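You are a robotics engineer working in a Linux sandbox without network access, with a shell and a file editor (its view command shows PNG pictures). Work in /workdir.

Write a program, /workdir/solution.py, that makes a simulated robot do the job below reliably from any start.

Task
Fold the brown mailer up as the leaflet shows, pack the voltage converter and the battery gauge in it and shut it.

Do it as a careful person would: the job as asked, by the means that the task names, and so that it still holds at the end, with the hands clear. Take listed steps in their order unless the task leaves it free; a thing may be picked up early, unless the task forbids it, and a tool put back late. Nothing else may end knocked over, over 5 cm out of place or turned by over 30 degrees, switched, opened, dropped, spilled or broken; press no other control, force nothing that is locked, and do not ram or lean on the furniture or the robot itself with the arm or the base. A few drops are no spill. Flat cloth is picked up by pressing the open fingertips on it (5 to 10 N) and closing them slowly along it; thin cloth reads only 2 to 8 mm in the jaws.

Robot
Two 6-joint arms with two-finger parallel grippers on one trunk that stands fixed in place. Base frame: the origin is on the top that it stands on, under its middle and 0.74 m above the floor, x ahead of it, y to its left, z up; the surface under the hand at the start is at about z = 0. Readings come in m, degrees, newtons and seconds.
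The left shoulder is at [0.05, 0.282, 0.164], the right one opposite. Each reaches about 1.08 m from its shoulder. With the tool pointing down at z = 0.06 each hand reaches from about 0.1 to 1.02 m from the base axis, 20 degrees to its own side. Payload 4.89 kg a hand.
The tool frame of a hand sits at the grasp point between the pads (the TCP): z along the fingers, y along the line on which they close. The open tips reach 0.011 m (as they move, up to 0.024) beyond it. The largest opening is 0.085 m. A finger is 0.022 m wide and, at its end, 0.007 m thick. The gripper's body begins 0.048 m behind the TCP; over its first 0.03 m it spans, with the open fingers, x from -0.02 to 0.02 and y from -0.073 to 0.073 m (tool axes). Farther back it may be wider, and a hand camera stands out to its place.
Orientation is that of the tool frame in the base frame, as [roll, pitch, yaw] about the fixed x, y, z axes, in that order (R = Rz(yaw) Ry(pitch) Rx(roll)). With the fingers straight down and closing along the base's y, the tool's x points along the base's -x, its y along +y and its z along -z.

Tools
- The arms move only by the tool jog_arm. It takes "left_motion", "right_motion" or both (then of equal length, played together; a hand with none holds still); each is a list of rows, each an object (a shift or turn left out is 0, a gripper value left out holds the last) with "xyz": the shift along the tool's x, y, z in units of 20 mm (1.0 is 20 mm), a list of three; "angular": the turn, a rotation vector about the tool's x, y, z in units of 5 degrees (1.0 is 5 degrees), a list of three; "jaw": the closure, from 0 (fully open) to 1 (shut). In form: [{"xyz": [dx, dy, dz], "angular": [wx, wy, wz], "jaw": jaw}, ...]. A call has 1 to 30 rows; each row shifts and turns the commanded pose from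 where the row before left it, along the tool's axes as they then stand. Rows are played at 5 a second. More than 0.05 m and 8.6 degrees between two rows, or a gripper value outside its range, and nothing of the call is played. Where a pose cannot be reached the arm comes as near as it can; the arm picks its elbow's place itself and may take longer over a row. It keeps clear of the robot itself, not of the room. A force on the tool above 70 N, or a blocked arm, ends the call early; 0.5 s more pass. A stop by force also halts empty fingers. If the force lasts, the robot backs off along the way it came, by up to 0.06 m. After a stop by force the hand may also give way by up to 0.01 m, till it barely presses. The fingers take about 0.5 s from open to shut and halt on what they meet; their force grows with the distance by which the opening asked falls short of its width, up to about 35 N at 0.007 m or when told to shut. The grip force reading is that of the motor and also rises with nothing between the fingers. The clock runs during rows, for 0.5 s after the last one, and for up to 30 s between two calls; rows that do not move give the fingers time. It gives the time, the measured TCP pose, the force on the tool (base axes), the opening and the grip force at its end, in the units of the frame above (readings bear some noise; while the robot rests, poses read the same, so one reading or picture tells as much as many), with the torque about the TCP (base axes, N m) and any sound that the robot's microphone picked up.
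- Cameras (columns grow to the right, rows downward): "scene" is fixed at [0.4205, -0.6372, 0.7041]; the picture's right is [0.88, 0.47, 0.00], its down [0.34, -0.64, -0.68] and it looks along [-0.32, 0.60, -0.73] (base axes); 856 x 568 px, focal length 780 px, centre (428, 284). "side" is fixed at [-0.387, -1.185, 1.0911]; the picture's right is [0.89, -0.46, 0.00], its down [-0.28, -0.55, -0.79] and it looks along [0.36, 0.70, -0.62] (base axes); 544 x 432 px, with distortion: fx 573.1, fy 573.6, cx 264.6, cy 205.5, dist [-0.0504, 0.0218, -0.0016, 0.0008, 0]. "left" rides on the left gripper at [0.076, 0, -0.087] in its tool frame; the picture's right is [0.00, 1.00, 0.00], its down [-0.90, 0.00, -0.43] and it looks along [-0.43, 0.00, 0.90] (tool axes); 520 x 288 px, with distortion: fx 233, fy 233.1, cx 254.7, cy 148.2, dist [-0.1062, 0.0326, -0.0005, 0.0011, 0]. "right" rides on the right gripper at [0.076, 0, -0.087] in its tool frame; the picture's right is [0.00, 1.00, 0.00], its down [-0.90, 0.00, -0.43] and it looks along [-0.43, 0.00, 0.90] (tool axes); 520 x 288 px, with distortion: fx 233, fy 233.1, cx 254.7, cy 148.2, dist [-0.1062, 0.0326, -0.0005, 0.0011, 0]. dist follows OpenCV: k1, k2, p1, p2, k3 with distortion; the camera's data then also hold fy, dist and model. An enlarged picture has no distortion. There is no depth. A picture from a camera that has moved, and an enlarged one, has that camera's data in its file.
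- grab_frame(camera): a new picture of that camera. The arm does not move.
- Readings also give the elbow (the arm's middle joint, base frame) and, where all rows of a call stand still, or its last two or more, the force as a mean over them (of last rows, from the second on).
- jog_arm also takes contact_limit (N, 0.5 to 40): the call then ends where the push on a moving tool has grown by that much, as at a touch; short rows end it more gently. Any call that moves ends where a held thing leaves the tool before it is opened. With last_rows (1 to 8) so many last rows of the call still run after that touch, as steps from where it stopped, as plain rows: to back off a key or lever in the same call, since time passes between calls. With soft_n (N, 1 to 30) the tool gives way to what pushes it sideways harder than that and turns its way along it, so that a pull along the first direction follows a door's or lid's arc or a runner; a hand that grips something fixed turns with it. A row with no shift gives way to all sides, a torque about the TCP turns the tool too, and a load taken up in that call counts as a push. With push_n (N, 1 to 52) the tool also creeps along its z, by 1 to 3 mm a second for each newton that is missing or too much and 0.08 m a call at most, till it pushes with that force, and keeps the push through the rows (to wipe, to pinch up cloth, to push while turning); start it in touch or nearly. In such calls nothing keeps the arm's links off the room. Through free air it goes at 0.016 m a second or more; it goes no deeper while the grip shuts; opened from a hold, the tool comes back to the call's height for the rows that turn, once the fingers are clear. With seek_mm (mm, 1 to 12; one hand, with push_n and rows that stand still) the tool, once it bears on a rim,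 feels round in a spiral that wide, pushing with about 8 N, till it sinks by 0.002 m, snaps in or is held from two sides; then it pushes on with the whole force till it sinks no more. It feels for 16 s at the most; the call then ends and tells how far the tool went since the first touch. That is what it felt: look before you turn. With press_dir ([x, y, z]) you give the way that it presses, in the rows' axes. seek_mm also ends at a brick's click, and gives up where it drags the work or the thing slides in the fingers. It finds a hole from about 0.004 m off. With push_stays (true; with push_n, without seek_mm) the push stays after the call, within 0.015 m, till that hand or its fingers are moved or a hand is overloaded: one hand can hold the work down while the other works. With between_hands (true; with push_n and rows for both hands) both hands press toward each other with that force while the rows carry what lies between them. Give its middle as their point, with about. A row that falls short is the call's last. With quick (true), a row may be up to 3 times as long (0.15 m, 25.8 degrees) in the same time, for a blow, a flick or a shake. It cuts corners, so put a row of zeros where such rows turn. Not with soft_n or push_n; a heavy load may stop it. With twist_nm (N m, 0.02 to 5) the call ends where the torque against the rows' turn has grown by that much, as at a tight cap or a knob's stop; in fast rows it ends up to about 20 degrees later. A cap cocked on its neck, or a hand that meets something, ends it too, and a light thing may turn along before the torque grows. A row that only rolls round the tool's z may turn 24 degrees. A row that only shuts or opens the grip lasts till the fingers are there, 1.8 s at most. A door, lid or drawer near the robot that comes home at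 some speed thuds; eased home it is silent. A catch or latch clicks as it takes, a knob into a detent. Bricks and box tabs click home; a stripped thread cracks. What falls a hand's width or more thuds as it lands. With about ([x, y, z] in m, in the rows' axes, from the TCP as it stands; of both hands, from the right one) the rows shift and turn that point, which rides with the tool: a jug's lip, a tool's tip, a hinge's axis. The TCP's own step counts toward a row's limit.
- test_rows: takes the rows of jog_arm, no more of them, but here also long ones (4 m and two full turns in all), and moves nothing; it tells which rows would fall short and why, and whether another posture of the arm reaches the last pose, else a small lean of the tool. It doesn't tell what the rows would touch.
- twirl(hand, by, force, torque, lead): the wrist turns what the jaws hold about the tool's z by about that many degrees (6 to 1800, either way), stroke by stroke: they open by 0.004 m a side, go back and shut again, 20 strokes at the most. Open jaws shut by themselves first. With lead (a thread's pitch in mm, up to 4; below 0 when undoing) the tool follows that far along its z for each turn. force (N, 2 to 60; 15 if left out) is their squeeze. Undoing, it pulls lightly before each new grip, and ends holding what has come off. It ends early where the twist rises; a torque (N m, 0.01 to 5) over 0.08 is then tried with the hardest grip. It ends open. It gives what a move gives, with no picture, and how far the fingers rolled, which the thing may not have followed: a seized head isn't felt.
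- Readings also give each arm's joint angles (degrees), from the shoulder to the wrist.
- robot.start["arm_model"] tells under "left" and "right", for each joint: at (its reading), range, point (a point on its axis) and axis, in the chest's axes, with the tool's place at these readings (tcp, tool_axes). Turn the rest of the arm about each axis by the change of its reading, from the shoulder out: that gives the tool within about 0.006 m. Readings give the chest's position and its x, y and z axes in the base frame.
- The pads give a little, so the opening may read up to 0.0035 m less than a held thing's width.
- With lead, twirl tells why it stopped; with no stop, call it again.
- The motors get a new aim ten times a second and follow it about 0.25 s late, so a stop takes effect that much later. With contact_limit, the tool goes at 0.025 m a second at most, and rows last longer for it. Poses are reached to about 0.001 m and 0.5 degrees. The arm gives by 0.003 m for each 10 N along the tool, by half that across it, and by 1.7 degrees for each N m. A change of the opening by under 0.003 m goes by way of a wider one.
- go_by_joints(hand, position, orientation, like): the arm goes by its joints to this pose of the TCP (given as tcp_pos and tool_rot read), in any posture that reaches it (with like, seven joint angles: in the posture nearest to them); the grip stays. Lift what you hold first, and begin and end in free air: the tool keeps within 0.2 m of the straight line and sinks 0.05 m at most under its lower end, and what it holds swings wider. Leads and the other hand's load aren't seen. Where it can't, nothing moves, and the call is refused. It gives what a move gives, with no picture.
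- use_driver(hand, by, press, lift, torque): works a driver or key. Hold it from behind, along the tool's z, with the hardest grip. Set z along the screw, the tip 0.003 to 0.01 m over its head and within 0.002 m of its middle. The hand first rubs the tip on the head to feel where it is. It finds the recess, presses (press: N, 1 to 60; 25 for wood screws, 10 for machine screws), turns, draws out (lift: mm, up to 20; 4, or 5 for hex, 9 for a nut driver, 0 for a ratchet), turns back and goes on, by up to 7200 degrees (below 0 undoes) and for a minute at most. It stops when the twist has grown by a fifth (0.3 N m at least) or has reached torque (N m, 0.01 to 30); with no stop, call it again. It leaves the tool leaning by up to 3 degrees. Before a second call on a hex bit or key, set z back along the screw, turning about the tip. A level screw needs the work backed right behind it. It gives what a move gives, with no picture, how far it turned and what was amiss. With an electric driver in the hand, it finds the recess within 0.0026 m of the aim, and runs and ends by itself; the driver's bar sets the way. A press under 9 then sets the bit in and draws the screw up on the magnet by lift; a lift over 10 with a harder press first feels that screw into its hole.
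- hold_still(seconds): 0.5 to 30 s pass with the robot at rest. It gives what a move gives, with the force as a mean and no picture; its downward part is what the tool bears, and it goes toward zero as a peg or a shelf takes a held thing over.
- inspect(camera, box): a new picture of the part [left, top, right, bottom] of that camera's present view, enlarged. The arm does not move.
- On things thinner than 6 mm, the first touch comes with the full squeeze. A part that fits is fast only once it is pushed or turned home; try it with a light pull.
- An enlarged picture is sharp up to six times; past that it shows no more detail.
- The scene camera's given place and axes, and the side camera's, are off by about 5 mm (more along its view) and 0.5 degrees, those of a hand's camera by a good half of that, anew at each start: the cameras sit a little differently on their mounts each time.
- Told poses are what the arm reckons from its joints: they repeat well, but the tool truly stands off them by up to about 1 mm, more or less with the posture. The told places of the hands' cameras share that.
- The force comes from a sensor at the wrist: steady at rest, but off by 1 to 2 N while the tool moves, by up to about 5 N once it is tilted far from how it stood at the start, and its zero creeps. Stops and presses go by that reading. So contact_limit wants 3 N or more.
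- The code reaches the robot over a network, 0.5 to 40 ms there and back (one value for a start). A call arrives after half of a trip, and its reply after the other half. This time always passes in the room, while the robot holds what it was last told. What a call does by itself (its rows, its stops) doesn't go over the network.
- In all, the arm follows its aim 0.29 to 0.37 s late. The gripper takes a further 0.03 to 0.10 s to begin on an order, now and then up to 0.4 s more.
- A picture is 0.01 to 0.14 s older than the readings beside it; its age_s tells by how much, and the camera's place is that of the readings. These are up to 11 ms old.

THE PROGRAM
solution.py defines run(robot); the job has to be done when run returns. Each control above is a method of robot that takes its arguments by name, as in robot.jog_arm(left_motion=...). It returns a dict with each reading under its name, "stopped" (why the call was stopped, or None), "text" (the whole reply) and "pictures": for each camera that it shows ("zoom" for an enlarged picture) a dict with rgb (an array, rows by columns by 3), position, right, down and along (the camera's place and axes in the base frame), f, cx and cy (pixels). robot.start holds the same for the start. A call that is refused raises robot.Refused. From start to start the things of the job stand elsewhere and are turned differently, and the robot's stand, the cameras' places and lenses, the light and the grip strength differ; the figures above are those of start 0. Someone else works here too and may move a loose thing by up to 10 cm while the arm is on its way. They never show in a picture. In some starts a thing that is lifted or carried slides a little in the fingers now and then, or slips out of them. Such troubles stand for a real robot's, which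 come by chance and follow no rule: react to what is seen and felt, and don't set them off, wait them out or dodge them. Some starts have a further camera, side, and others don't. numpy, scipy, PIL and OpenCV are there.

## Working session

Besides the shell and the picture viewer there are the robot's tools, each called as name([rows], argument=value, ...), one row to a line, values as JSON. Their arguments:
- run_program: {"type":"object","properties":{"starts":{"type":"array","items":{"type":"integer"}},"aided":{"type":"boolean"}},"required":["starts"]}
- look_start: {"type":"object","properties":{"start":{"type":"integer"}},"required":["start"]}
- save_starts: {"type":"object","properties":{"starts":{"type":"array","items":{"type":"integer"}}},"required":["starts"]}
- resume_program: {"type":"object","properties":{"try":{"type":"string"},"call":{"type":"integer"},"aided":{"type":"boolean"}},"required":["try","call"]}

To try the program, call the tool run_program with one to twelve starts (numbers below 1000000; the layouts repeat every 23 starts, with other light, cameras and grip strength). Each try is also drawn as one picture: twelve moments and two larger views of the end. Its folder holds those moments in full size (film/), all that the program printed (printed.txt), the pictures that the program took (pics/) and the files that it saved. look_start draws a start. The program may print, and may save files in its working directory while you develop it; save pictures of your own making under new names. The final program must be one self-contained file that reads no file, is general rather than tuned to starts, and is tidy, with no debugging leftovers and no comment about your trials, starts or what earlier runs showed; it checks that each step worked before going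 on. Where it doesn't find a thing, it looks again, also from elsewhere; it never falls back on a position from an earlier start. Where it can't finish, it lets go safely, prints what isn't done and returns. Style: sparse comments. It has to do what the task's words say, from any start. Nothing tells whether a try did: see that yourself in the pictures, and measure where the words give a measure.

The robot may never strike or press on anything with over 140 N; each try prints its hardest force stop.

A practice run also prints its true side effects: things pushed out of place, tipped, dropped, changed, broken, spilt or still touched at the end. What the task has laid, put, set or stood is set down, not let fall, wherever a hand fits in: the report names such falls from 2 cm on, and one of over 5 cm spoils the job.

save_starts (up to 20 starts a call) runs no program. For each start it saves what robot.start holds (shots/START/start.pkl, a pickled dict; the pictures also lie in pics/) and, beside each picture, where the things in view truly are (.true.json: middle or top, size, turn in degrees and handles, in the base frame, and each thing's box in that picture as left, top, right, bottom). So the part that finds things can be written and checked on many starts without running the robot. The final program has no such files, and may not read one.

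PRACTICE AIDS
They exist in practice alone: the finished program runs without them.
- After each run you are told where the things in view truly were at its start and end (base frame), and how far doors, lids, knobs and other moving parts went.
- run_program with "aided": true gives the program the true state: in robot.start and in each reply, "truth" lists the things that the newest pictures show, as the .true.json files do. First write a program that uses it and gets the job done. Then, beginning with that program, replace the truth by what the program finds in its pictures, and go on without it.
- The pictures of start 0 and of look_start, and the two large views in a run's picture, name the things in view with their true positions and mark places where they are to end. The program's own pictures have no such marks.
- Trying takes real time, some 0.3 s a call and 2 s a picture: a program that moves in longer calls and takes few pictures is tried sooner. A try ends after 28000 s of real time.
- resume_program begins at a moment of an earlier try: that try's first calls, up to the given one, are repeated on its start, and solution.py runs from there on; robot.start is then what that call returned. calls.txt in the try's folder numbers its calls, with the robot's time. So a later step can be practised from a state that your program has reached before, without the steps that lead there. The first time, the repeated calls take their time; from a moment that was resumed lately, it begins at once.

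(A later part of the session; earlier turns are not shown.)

```bash
cd /workdir; sed -n 300,580p src/50_job.py; cat src/dev.py e.py
```

```text
        rig.move(hand, roll[1], step=0.015)
        rig.move(helper, hold[3], swing=2)
        rig.move(hand, *roll[1:], step=0.008)
        self.expect(walls(end, 51, 35, 71))
        locked = any(self.lock_tab(hand, roll[-4:], clicks) for _ in range(2))
        self.draw_back(hand, 0.06)
        if not locked:
            raise Trouble("the wall's tab did not click home")
        self.expect({**walls(end, 90, 85, 95), ('front ear', end): 90, ('back ear', end): 90})
        self.travel(hand, seat[0])
        rig.move(hand, seat[1])
        rig.touch(hand, -0.014 * Z, force=12, step=0.001)
        self.draw_back(hand, 0.03)

    def lock_tab(self, hand, closing, clicks):
        """Strokes down the rolled wall with a light squeeze, which draws the inner wall's tab into its slot."""
        rig = self.rig
        if rig.aim[hand][0][2] < closing[-1][0][2] - 0.002:
            rig.grip(hand, closing[0][2])
            rig.move(hand, *closing, step=0.008)
        rig.grip(hand, jaw_for(0.0055), 3)
        for _ in range(8):
            if rig.clicks == clicks and rig.force(hand)[2] < 42:
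                rig.play({hand: [shifted(rig.aim[hand], -0.003 * Z)] * 2})
        rig.move(hand, shifted(rig.aim[hand], (rig.measured(hand)[0][2] - rig.aim[hand][0][2]) * Z), step=0.003)
        return rig.clicks > clicks

    def end_scans(self):
        scans = []
        for end in self.open_ends():
            curls = itertools.product(range(0, 61, 10), ((0, 0), (15, 25), (35, 71)))
            scans.append([walls(end, outer, *curl) for outer, curl in curls] + [walls(end, 90, 85, 95)])
            scans += [scan((name, end), -40, 110, 5) for name in ('front ear', 'back ear')]
        return scans

    def bend_wing(self):
        ends = [end for end in (1, -1) if self.angle(('wing', end)) < 87]
        work, hand, (hold, path) = self.arrange(lambda mailer: wing_works(mailer, ends))
        self.hold_front(OTHER[hand], hold)
        self.sweep(hand, ('wing', work.end), path, 93)

    def bend_flap(self):
        _, hand, (hold, path) = self.arrange(flap_works)
        self.hold_front(OTHER[hand], hold)
        self.travel(hand, path[0])
        self.pinch(hand, path)
        self.rig.move(hand, *path[2:])
        self.expect({'back': 89, 'flap': 39})
        self.rig.wait(3)
        self.rig.move(hand, *path[-2:-10:-1])
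        self.draw_back(hand)

    def tucked(self):
        return self.angle('lid') > 66 and self.angle('flap') > 76

    def shut_lid(self):
        return self.seat_lid() if self.tucked() else self.tuck_lid()

    def tuck_lid(self):
        self.seated = False
        _, hand, (press, stroke, *_) = self.arrange(shut_works)
        self.hold_down(OTHER[hand], press, 30, stroke[0])
        self.travel(hand, stroke[0])
        for first in range(0, len(stroke), 4):
            if not self.rig.go(hand, *stroke[first:first + 4], step=0.005, contact_limit=25):
                self.rig.move(hand, *stroke[first::-1])
                raise Trouble('the lid jams')
        self.expect({'lid': 89, 'flap': 90})
        self.rig.touch(hand, -0.012 * Z, force=12)
        self.rig.wait(4)

    def seat_lid(self):
        """The flap holds only against an upright front wall: squares that, presses the lid home and feels whether it stays."""
        _, hand, (hold, square, press) = self.arrange(seat_works)
        rig = self.rig
        self.hold_down(OTHER[hand], hold, 30, square[0])
        self.travel(hand, square[0])
        rig.move(hand, square[1])
        rig.touch(hand, square[2][0] - square[1][0], force=6, step=0.0015)
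        rig.move(hand, square[0])
        self.travel(hand, press[0])
        rig.go(hand, shifted(press[2], -0.012 * Z), step=0.003, contact_limit=12)
        rig.wait(6)
        rig.move(hand, press[0], step=0.01)
        rig.wait(6)
        free, close = [self.settled_force(hand, between(rig.aim[hand], shifted(press[2], z * Z), 0.005))[2] for z in (0.025, 0.002)]
        self.seated = close - free < 1

    def grips_on(self, thing, hard, enough, slants=(0,)):
        """(room, hand, grip) of each grip on a block that has enough room."""
        grips = itertools.product(SIDE, thing_grips(thing, slants))
        rated = [(clearance(hand, grip, hard, PARKED[OTHER[hand]], enough=enough), hand, grip) for hand, grip in grips]
        return [entry for entry in rated if entry[0] >= enough]

    def transfer(self, thing, spots, height):
        """The roomiest way to take a block to one of the spots: (hand, grip, spot)."""
        others = np.vstack([self.room(thing), self.mailer.balls()])
        hard = others[others[:, 2] > 0.004] - GIVE
        for enough, slants, tries in (FAIR, (0,), 0), (FAIR, (10, -10), 0), (0.001, (0, 10, -10), TRIES):
            ways = []
            for room, hand, grip in self.grips_on(thing, hard, enough, slants):
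                rooms = [min(room, 0.015, clearance(hand, set_down(grip[1], thing, spot, height), hard, PARKED[OTHER[hand]], enough=enough)) for spot in spots]
                ways += [(rooms[k], hand, grip, spots[k]) for k in np.argsort(np.negative(rooms), kind='stable')[:2] if rooms[k] >= enough]
            for _, hand, grip, spot in sorted(ways, key=lambda way: -way[0])[:12 if tries else None]:
                if (self.rig.route(hand, grip[0], self.obstacles(), tries=tries)
                        and self.rig.route(hand, set_down(grip[1], thing, spot, height)[0], others, thing.load(grip[1]), tries, grip[0])):
                    return hand, grip, spot
        raise Cramped('no hand can take the thing there')

    def carry_thing(self, thing, spots, height):
        """Takes a block to the best of the spots and returns that spot."""
        rig = self.rig
        hand, grip, spot = self.transfer(thing, spots, height)
        self.travel(hand, grip[0])
        self.check_thing(hand, thing)
        held = self.grasp(hand, thing, grip[1])
        self.load = thing.load(held)
        over, down = [(*pose[:2], 1.0) for pose in set_down(held, thing, spot, height)]
        try:
            rig.move(hand, (*grip[0][:2], 1.0), step=0.02, carrying=True)
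            self.travel(hand, over)
            if self.in_mailer(spot):
                self.confirm(hand)
            if rig.go(hand, shifted(down, 0.012 * Z), step=0.005, contact_limit=6, carrying=True):
                rig.touch(hand, -0.02 * Z, force=4, step=0.0015)
            if rig.opening(hand) < 0.01:
                raise Trouble('the thing slipped from the fingers')
            if rig.aim[hand][0][2] > down[0][2] + 0.028:
                raise Trouble('the thing met something on its way down')
        except Trouble:
            if rig.opening(hand) > 0.01:
                rig.move(hand, shifted(rig.aim[hand], 0.03 * Z), carrying=True)
                self.travel(hand, (*grip[0][:2], 1.0))
                rig.touch(hand, held[0] - grip[0][0] - 0.008 * Z, force=4, step=0.003)
            raise
        finally:
            rig.grip(hand, jaw_for(rig.opening(hand) + 0.009))
            self.load = None
            rig.move(hand, shifted(rig.aim[hand], max(0, over[0][2] - rig.aim[hand][0][2]) * Z), step=0.02)
        return spot

    def check_thing(self, hand, thing):
        """Makes sure from close by that a block still lies where it did, unless it has only just been found."""
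        counted, self.counted = self.counted, False
        (score, seen), = self.bench.find_things([self.snap(hand)], self.mailer, [thing.size], thing.centre, (0.06, 0.06), 0.001)
        shift = abs((seen.centre - thing.centre) @ turn(Z, thing.yaw))
        if not counted and (score < STANDS_OUT or shift[0] > 0.01 or shift[1] > 0.005 or abs(wrap(seen.yaw - thing.yaw, 180)) > 12):
            del self.things[thing.size]
            raise Trouble('a thing does not lie where it was')

    def grasp(self, hand, thing, pose):
        rig = self.rig
        del self.things[thing.size]
        rig.move(hand, shifted(pose, 0.022 * Z), step=0.005, contact_limit=10)
        if rig.touch(hand, -0.022 * Z, force=5):
            if rig.aim[hand][0][2] > pose[0][2] + 0.008:
                rig.move(hand, shifted(pose, 0.06 * Z))
                raise Trouble('a finger came down on the thing')
            rig.move(hand, shifted(rig.aim[hand], 0.002 * Z))
        held = rig.aim[hand]
        rig.grip(hand, 1)
        if not 0.012 < rig.opening(hand) < 0.045:
            rig.grip(hand, pose[2])
            rig.move(hand, shifted(pose, 0.06 * Z))
            raise Trouble('the fingers did not close on the thing')
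        return held

    def in_mailer(self, thing):
        u, v, _ = self.mailer.local(thing.centre)
        return not self.open_ends() and abs(u) < HINGE_U and abs(v) < HINGE_V

    def take_stock(self):
        """Searches for the things that are not accounted for; packed holds how far along the mailer those in it lie."""
        def near():
            return self.look_round(self.mailer.at(0, 0, 0.01), -self.mailer.v, (8, 0, 22))

        views = []
        for search in (near, self.overview):
            if len(self.things) + len(self.packed) == 2:
                return
            views += search()
            for score, thing in self.bench.find_things(views, self.mailer, SIZES):
                if score > STANDS_OUT and thing.size not in (*self.things, *self.packed):
                    if self.in_mailer(thing):
                        self.packed[thing.size] = self.mailer.local(thing.centre)[0]
                    elif search is not near:
                        self.things[thing.size], self.counted = thing, True
        if len(self.things) + len(self.packed) < 2:
            raise Trouble('the converter or the gauge is not in sight')

    def in_the_way(self):
        card, tray = self.mailer.balls(), self.bench.tray
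        return [thing for thing in self.things.values() if not (tray and tray.covers(thing.centre))
                and (np.linalg.norm(thing.centre - MIDDLE) < 0.215 or gap(thing.balls(0.009, 0.009), card) < 0.025)]

    def clear_place(self):
        self.take_stock()
        if self.in_the_way():
            self.put_aside(self.in_the_way()[0])

    def put_aside(self, thing):
        others = np.vstack([self.room(thing), self.mailer.balls(), POST, ARM_FEET])
        grid = itertools.product(np.arange(0.1, 0.36, 0.02), np.sign(thing.centre[1]) * np.arange(0.2, 0.37, 0.02), range(0, 360, 45))
        spots = [Block((x, y), yaw, thing.length, thing.width) for x, y, yaw in grid if self.bench.holds(vec(x, y), 0.05)]
        spots = [spot for spot in spots if np.linalg.norm(spot.centre - MIDDLE) > 0.23 and gap(spot.balls(0.009, 0.009, 0.02), others) > 0.02]
        spots.sort(key=lambda spot: np.linalg.norm(spot.centre - vec(0.27, np.sign(spot.centre[1]) * 0.3, 0)))
        self.things[thing.size] = self.carry_thing(thing, spots[:40], 0.04)

    def pack(self):
        self.take_stock()
        if not self.things:
            return
        thing, ends = self.things[max(self.things)], [-np.copysign(1, u) for u in self.packed.values()] or [1, -1]
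        grips = [(hand, grip) for _, hand, grip in self.grips_on(thing, self.room(thing) - GIVE, GOOD) if self.rig.route(hand, grip[0], self.obstacles(), tries=0)]

        def works(mailer):
            card = mailer.balls(without=['floor'])
            for hand, grip in grips:
                step = Step(True, [set_down(grip[1], thing, slot, 0.08) for slot in slots(mailer, thing, ends)], card)
                if max(step.rooms) >= FAIR:
                    yield Work(mailer, 0, [step], apart=(card, all_balls(hand, grip)), hands=[hand])

        if not any(works(self.mailer)):
            return self.put_aside(thing)
        self.arrange(works)
        self.carry_thing(thing, slots(self.mailer, thing, ends), 0.08)

    def steps(self):
        """In order: what is to be done, how, whether it is done, and the creases to read afterwards."""
        wings = ('wing', 1), ('wing', -1)
        backs = [tipped(angle) for angle in np.arange(0, 40, 1.5)] + [{'back': angle, 'floor': 0} for angle in np.arange(26, 106, 2)]
        lids = [{'lid': angle, 'flap': flap} for angle in range(0, 90, 4) for flap in (40, 65)]
        lids += [{'lid': angle, 'flap': 180 - angle} for angle in range(68, 94, 2)]
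        return [('clearing the work place', self.clear_place, lambda: len(self.things) == 2 and not self.in_the_way(), None),
                ('prying up the front wall', self.pry_front, lambda: self.angle('front') > 12, lambda: [scan('front', 0, 40, 3)]),
                ('folding the front wall', self.fold_front, lambda: self.angle('front') > 62, lambda: [scan('front', 0, 100, 4)]),
                ('creasing the back wall', self.crease_back, lambda: self.angle('back') > 10, lambda: [backs]),
                ('folding the back wall', self.fold_back, lambda: self.angle('back') > 82, lambda: [backs]),
                ('rolling the ends', self.close_end, lambda: not self.open_ends(), self.end_scans),
                ('packing', self.pack, lambda: len(self.packed) == 2, list),
                ('bending the wings', self.bend_wing, lambda: min(map(self.angle, wings)) > 86, lambda: [scan(wing, 0, 110, 4) for wing in wings]),
                ('bending the tuck flap', self.bend_flap, lambda: self.angle('flap') > 25, lambda: [scan('flap', -24, 70, 4)]),
                ('shutting the lid', self.shut_lid, lambda: self.seated and self.tucked() and self.angle('lid') > 84, lambda: [lids])]

    def do(self, name, step, done, scans):
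        self.shunned, self.rig.barred = [], []
        for _ in range(8):
            if done():
                return
            failed = False
            try:
                step()
            except Trouble as trouble:
                print(f'{name}: {trouble}')
                self.shunned += [self.mailer] * isinstance(trouble, Cramped)
                failed = True
            self.clear_off()
            if scans or failed:
                self.locate(scans() if scans else ())
        if not done():
            raise Trouble(f'{name} did not work')


def run(robot):
    job = Job(robot)
    steps = job.steps()
    try:
        job.survey()
        while steps:
            job.do(*steps[0])
            del steps[0]
        print('The mailer is folded, packed and shut.')
    except (Trouble, robot.Refused) as trouble:
        print(f"Stopped, since {trouble}. Not done: {', '.join(step[0] for step in steps)}.")
        with contextlib.suppress(Trouble, robot.Refused):
            job.clear_off()


# ======== dev only
import time, pickle
QUIET = True
np.set_printoptions(precision=4, suppress=True, linewidth=160)
def tname(n):
    w = n[13:].split()
    s = {'left': -1, 'right': 1}.get(w[0])
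    rest = ' '.join(w[1:] if s else w)
    key = {'front wall': 'front', 'back wall': 'back', 'lid': 'lid', 'tuck flap': 'flap', 'outer wall': 'outer', 'wall top': 'top', 'inner wall': 'inner', 'lid wing': 'wing'}.get(rest, rest)
    return (key, s) if s else key
def short(k): return k if isinstance(k, str) else ''.join(w[0] for w in k[0].split()) + '+-'[k[1] < 0]
class Spy:
    """robot proxy that keeps the newest truth"""
    def __init__(s, robot):
        s._r = robot; s.start = robot.start; s.Refused = robot.Refused; s.truth = robot.start.get('truth', []); s.folds = {}; s.n = 0; s.box = None
        s._take(robot.start)
    def _take(s, r):
        if r.get('truth'):
            s.truth = r['truth']
            for t in s.truth:
                if t['name'] == 'brown mailer': s.box = t
                elif 'now' in t and t['name'].startswith('brown mailer'): s.folds[tname(t['name'])] = t['now']
    def __getattr__(s, name):
        def f(**kw):
            r = getattr(s._r, name)(**kw); s.n += 1; s._take(r)
            if r.get('stopped') and not (kw.get('contact_limit', 99) < 10 and 'changed by' in r['stopped']): print('   [%d] stop: %s' % (s.n, r['stopped'][11:75]))
            if name not in ('grab_frame', 'inspect') and s.box:
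                m = s.mailer()
                with open('trace.txt', 'a') as o:
                    print(s.n, '%.0f' % r['time'], name[0], ' '.join('%s=%s' % (k[:9], v if not isinstance(v, list) else len(v)) for k, v in kw.items() if k != 'press_dir').replace('left_moti', 'L').replace('right_mot', 'R'), 'STOP' * bool(r.get('stopped')),
                          *['| %s %s o%.1f F%s' % (h[0], (m.local(vec(*r[h + '_tcp_pos'])) * 1000).round(1).tolist(), r[h + '_opening'] * 1000, (vec(*r[h + '_force']) @ m.R).round(1).tolist()) for h in SIDE if r[h + '_tcp_pos'][2] < .33],
                          '| box', *s.box['centre'], s.box['yaw'], s.box['tilt'], ' '.join('%s=%.0f' % (short(k), v) for k, v in s.folds.items() if abs(v) > 1.5), file=o)
            if name == 'jog_arm':
                extra = [l for l in r['text'].split('\n') if not l.startswith(('time', 'left_', 'right_', 'chest', 'left joints', 'right joints', 'stopped'))]
                extra = [l for l in extra if not l.startswith('stopped') and 'the commanded pose' not in l and 'stops so far' not in l]
                if extra: print('   [%d]' % s.n, str(extra)[:200])
                if 'leant' in r['text'] or 'out of reach' in r['text']:
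                    for h in SIDE: print('    ', h, r[h + '_tcp_pos'], r[h + '_tool_rot'], 'elbow', r[h + '_elbow'])
            return r
        return f
    def mailer(s):
        t = s.box['tilt'] if 3 < s.folds.get('back', 0) < 65 and s.box['tilt'] > 2 else 0
        return Mailer(*(vec(*s.box['centre']) - turn(Z, s.box['yaw'])[:, 1] * HINGE_V * (1 - cos(t)))[:2], s.box['yaw'], {**s.folds, 'floor': -t})
    def thing(s, name): return next((t for t in s.truth if t['name'] == name), None)
def tell(rig, tag, *cams):
    s = rig.robot
    for c in cams: s.grab_frame(camera=c)
    m = s.mailer()
    print('[%d] t=%.0f %s' % (s.n, rig.reading['time'], tag), s.box['centre'], s.box['yaw'], 'tilt', s.box['tilt'], ' '.join('%s=%.0f' % (short(k), v) for k, v in s.folds.items() if abs(v) > 1.5 and not (isinstance(k, tuple) and k[0] != 'wing' and abs(v - 90) < 7 and QUIET)),
          '|', *['%s F%s' % (h[0], (rig.force(h) @ m.R).round(1)) for h in SIDE])
    return m


def why(hand, path, hard, bodies=NOTHING):
    up, lo, slack = arm_balls(hand, path); own = hand_balls(path)
    apart = np.linalg.norm(own[:, PADS:, None, :3] - up[:, None, :, :3], axis=3) - own[:, PADS:, None, 3] - up[:, None, :, 3]
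    x, y, z, r = np.hstack([own[:, PADS:], lo, up]).T
    t = {'reach': slack, 'self': apart.min(), 'table': (z - r).min() + .01, 'behind': (x - r).min() + ELBOW_ROOM[0], 'beside': ELBOW_ROOM[1] - (abs(y) + r).max()}
    for n, p in (('hand', own), ('lower', lo), ('upper', up)):
        for k, b in (('post', POST), ('room', hard), ('other', bodies)): t[n + '-' + k] = gap(p, b)
    n = min(t, key=t.get); return '%s %.0f' % (n, t[n] * 1000)
def explain(works, room, place=None):
    for w in works:
        for h in w.hands:
            pl = place or w.mailer; out = []
            for st in w.steps:
                who = h if st.leading else OTHER[h]; hard = np.vstack([room, placed(st.tall, w.mailer, pl)])
                P = [[carried(p, w.mailer, pl) for p in sampled(path)] for path in st.paths]
                k = int(np.argmax([min(r, clearance(who, p, hard)) for r, p in zip(st.rooms, P)]))
                out.append('%s#%d card %.0f %s' % (who[0], k, st.rooms[k] * 1000, why(who, P[k], hard)))
            print('  end', w.end, 'space %.0f' % (1000 * gap(placed(w.space, w.mailer, pl), np.vstack([room, POST]))), ' ; '.join(out))
import sys, traceback
LIMIT = 5
_run = run
def fs(folds, ref=None, tol=0):
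    return ' '.join('%s=%.0f' % (short(k), v) for k, v in folds.items() if (abs(v - ref[k]) > tol if ref else abs(v) > 1.5))
class Dev(Job):
    n = 0; troubles = 0
    def log(s, *a): print('[%d] t=%.0f' % (s.robot.n, s.rig.reading['time']), *a, flush=True)
    def truth(s): return s.robot.mailer() if s.robot.box else None
    def err(s, m):
        t = s.truth()
        return (*(t.local(m.centre)[:2] * 1000), wrap(m.yaw - t.yaw)) if t else (0, 0, 0)
    def dump(s, tag, views, prior, **more):
        t = s.truth(); s.n += 1
        pickle.dump(dict(tag=tag, views=[(v.name, {**v.picture, 'rgb': cv2.imencode('.png', v.rgb)[1]}, v.aims) for v in views], mounts={k: v.copy() for k, v in s.mounts.items()},
                         prior=prior and (*prior.centre[:2], prior.yaw, prior.folds), truth=t and (*t.centre[:2], t.yaw, t.folds), wood=s.bench and s.bench.wood, **more), open('d%02d_%s.pkl' % (s.n, tag), 'wb'))
    def snap(s, hand):
        v = Job.snap(s, hand); v.aims = dict(s.rig.aim); s.recent = (getattr(s, 'recent', []) + [v])[-8:]; return v
    def survey(s):
        Job.survey(s); b = s.bench
        s.dump('survey', s.recent, s.mailer, bench=dict(wood=b.wood, depth=b.depth, leaflet=b.leaflet), tray=b.tray and (b.tray.centre, b.tray.yaw, b.tray.length, b.tray.width), things=[(t.centre, t.yaw, t.length, t.width) for t in s.things.values()])
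        s.log('survey err %.1f %.1f %.1f' % s.err(s.mailer), 'agree %.2f' % agreement(s.recent, s.mailer), 'leaf', np.round(b.leaflet, 2), b.depth, 'things', len(s.things))
    def locate(s, scans=()):
        prior = s.mailer
        try: views = Job.locate(s, scans)
        except Trouble as e:
            s.log('LOCATE FAILED'); s.dump('locate', s.recent, prior, scans=scans); raise
        s.dump('locate', views, prior, scans=scans)
        t = s.truth(); m = s.mailer
        if not t: s.log('  seen', m.centre[:2], '%.0f' % m.yaw, 'agree %.2f' % agreement(views, m), fs(m.folds, prior.folds, 2)); return views
        e = s.err(m); bad = max(map(abs, e)) > 3; T = {k: v for k, v in t.folds.items() if isinstance(k, str) or k[0] not in WALL or k[1] in s.open_ends() or k[0] == 'outer'}
        s.log('  seen err %.1f %.1f %.1f' % e, 'BAD' * bool(bad), 'moved %.0f %.0f %.0f' % s.err(prior), 'agree %.2f' % agreement(views, m), '| true', fs(T, prior.folds, 5), '| est', fs({k: m.folds[k] for k in T}, T, 6))
        return views
    def confirm(s, hand):
        prior = s.mailer; n = s.robot.n
        try: Job.confirm(s, hand)
        finally:
            e = s.err(prior)
            if s.robot.n > n: s.dump('confirm', s.recent[-1:], prior)
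            if max(map(abs, e)) > 4: s.log('  confirm: truly off %.1f %.1f %.1f' % e)
    def slide(s, place, hand, path):
        s.log('  slide', hand, place.centre[:2], place.yaw); Job.slide(s, place, hand, path)
    def arrange(s, f):
        t = time.process_time(); w, h, p = Job.arrange(s, f)
        s.log('  plan', h, w.end, 'room %.0f' % (1000 * w.choose(h, s.mailer, s.room(), s.bench, -1, .02)[0]), [[q is k for q in st.paths].index(True) for st, k in zip(w.steps, p)], 'cpu %.0f' % (time.process_time() - t)); return w, h, p
    def take_stock(s):
        n = s.robot.n
        try: Job.take_stock(s)
        finally:
            if s.robot.n > n:
                s.dump('stock', s.recent, s.mailer); s.log('  stock', [t.centre[:2].round(3).tolist() for t in s.things.values()], [round(u * 1000) for u in s.packed.values()])
    def do(s, name, step, done, scans):
        def logged():
            s.log(name)
            try: step()
            except Trouble as e:
                s.troubles += 1
                if s.troubles > LIMIT: raise RuntimeError(str(e))
                raise
        Job.do(s, name, logged, done, scans)
def run(robot):
    out = sys.stdout; sys.stdout = open('log.txt', 'w')
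    robot = Spy(robot); job = Dev(robot)
    try:
        job.survey()
        for step in job.steps(): job.do(*step)
        msg = 'DONE'
    except Exception as e:
        print(' < '.join('%s:%d' % (x.name, x.lineno) for x in traceback.extract_tb(e.__traceback__)[::-1][:5])); msg = 'FAIL %r' % e
    t = job.truth(); job.log(msg, t and fs(t.folds)); sys.stdout = out; print(msg)
```

```bash
cd /workdir; cat tv.py; cat t2.py; ls runs | tail -30; ls runs/066_start44 | head -70; grep -n "def sliding_grips" -A22 old/src_v3/40_strokes.py
```

```text
"""helpers to load vision dumps"""
import glob, os, sys
exec(open('/tmp/S.py').read())
def load(p):
    d=pickle.load(open(p,'rb')); mounts=d['mounts']; views=[]
    for name,pic,aims in d['views']:
        pic=dict(pic); pic['rgb']=cv2.imdecode(pic['rgb'],1)
        views.append(View(name,pic,np.vstack([POST,ARM_FEET,*[all_balls(h,[a]) for h,a in aims.items()]]),mounts))
    M=lambda t: t and Mailer(*t)
    return d,views,M(d['prior']),M(d['truth'])
def bench_of(p):
    d=pickle.load(open(os.path.dirname(p)+'/d01_survey.pkl','rb'))
    b=Bench.__new__(Bench); b.__dict__.update(d['bench']); b.tray=Block(*d['tray']); return b
# dry run up to the failure; saves the state
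exec(open('dry.py').read().split("if __name__")[0])
for N in map(int,sys.argv[1:]):
    j=dry(N)
    pickle.dump(dict(m=(*j.mailer.centre[:2],j.mailer.yaw,j.mailer.folds),things=[(t.centre,t.yaw,t.length,t.width) for t in j.things.values()],aim=j.rig.aim),open('/tmp/state%d.pkl'%N,'wb'))
056_start6
057_start1
058_start1
059_start1
060_start23
060_start27
060_start30
060_start31
060_start33
060_start34
060_start35
060_start39
061_start33
062_start33
063_start33
064_start39
065_start38
065_start40
065_start41
065_start42
065_start46
065_start62
066_start43
066_start44
066_start45
066_start47
066_start48
066_start49
066_start58
066_start85
calls.txt
d01_survey.pkl
d02_confirm.pkl
d03_locate.pkl
d04_confirm.pkl
d05_locate.pkl
d06_confirm.pkl
d07_locate.pkl
d08_confirm.pkl
d09_locate.pkl
d10_confirm.pkl
d11_locate.pkl
d12_confirm.pkl
d13_locate.pkl
d14_confirm.pkl
d15_locate.pkl
d16_confirm.pkl
d17_locate.pkl
d18_confirm.pkl
d19_locate.pkl
d20_confirm.pkl
d21_locate.pkl
d22_confirm.pkl
d23_locate.pkl
d24_confirm.pkl
d25_locate.pkl
d26_confirm.pkl
d27_locate.pkl
d28_stock.pkl
d29_locate.pkl
d30_stock.pkl
d31_locate.pkl
d32_stock.pkl
d33_locate.pkl
d34_confirm.pkl
d35_locate.pkl
d36_stock.pkl
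d37_locate.pkl
d38_confirm.pkl
d39_locate.pkl
d40_confirm.pkl
d41_locate.pkl
d42_confirm.pkl
d43_locate.pkl
d44_confirm.pkl
d45_locate.pkl
d46_confirm.pkl
d47_locate.pkl
d48_confirm.pkl
d49_locate.pkl
d50_confirm.pkl
d51_locate.pkl
d52_confirm.pkl
d53_locate.pkl
d54_locate.pkl
d55_confirm.pkl
d56_locate.pkl
film
film.png
log.txt
pics
printed.txt
solution.py
trace.txt
59:def sliding_grips(mailer, direction):
60-    """Ways to take hold of the mailer to slide it: by its front wall, else with the fingertips behind an edge."""
61-    if pinchable(mailer):
62-        return [grip for lean in (0, 15, 28) for end in (1, -1) for grip in front_grips(mailer, end, [lean])]
63-    front = HINGE_V + 0.0595 * cos(mailer.folds['front'])
64-    if mailer.folds['front'] > 45:
65-        spots, jaw, leans = ((0.0895, 0), (-0.0895, 0), (0, HINGE_V), (0, -front)), jaw_for(0.06), (0, 15)
66-    else:
67-        spots, jaw, leans = ((0.2117, 0.035), (-0.2117, 0.035), (0, 0.263), (0.02, -front)), 1, (0, -12, -24)
68-    return [[tip_at(mailer.at(*spot, z) + away * out, upright(turn(Z, roll) @ out, lean, out), -out, jaw) for away, z in ((0.014, 0.04), (0.014, 0.01), (0, 0))]
69-            for spot, out in zip(spots, (mailer.u, -mailer.u, mailer.v, -mailer.v)) if out @ direction < -0.85
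70-            for lean in leans for roll in (0, 180, 90, 270)[:4 if jaw == 1 else 2]]
71-
72-
73-def pry_paths(mailer, u):
74-    """Beside the flat front wall's edge, and up with it."""
75-    out = -mailer.v
76-    return [push_arc(mailer.at(u, -HINGE_V, CARD / 2), out, x, (0.0675, 0.06, 0.06), (6, 0, 50), 0) for x in (out, -out)]
77-
78-
79-def front_paths(mailer, end):
80-    """Under the raised front wall and over to the inside."""
81-    out, angles = -mailer.v, np.linspace(max(10, mailer.folds['front'] - 10), 138, 22)
```

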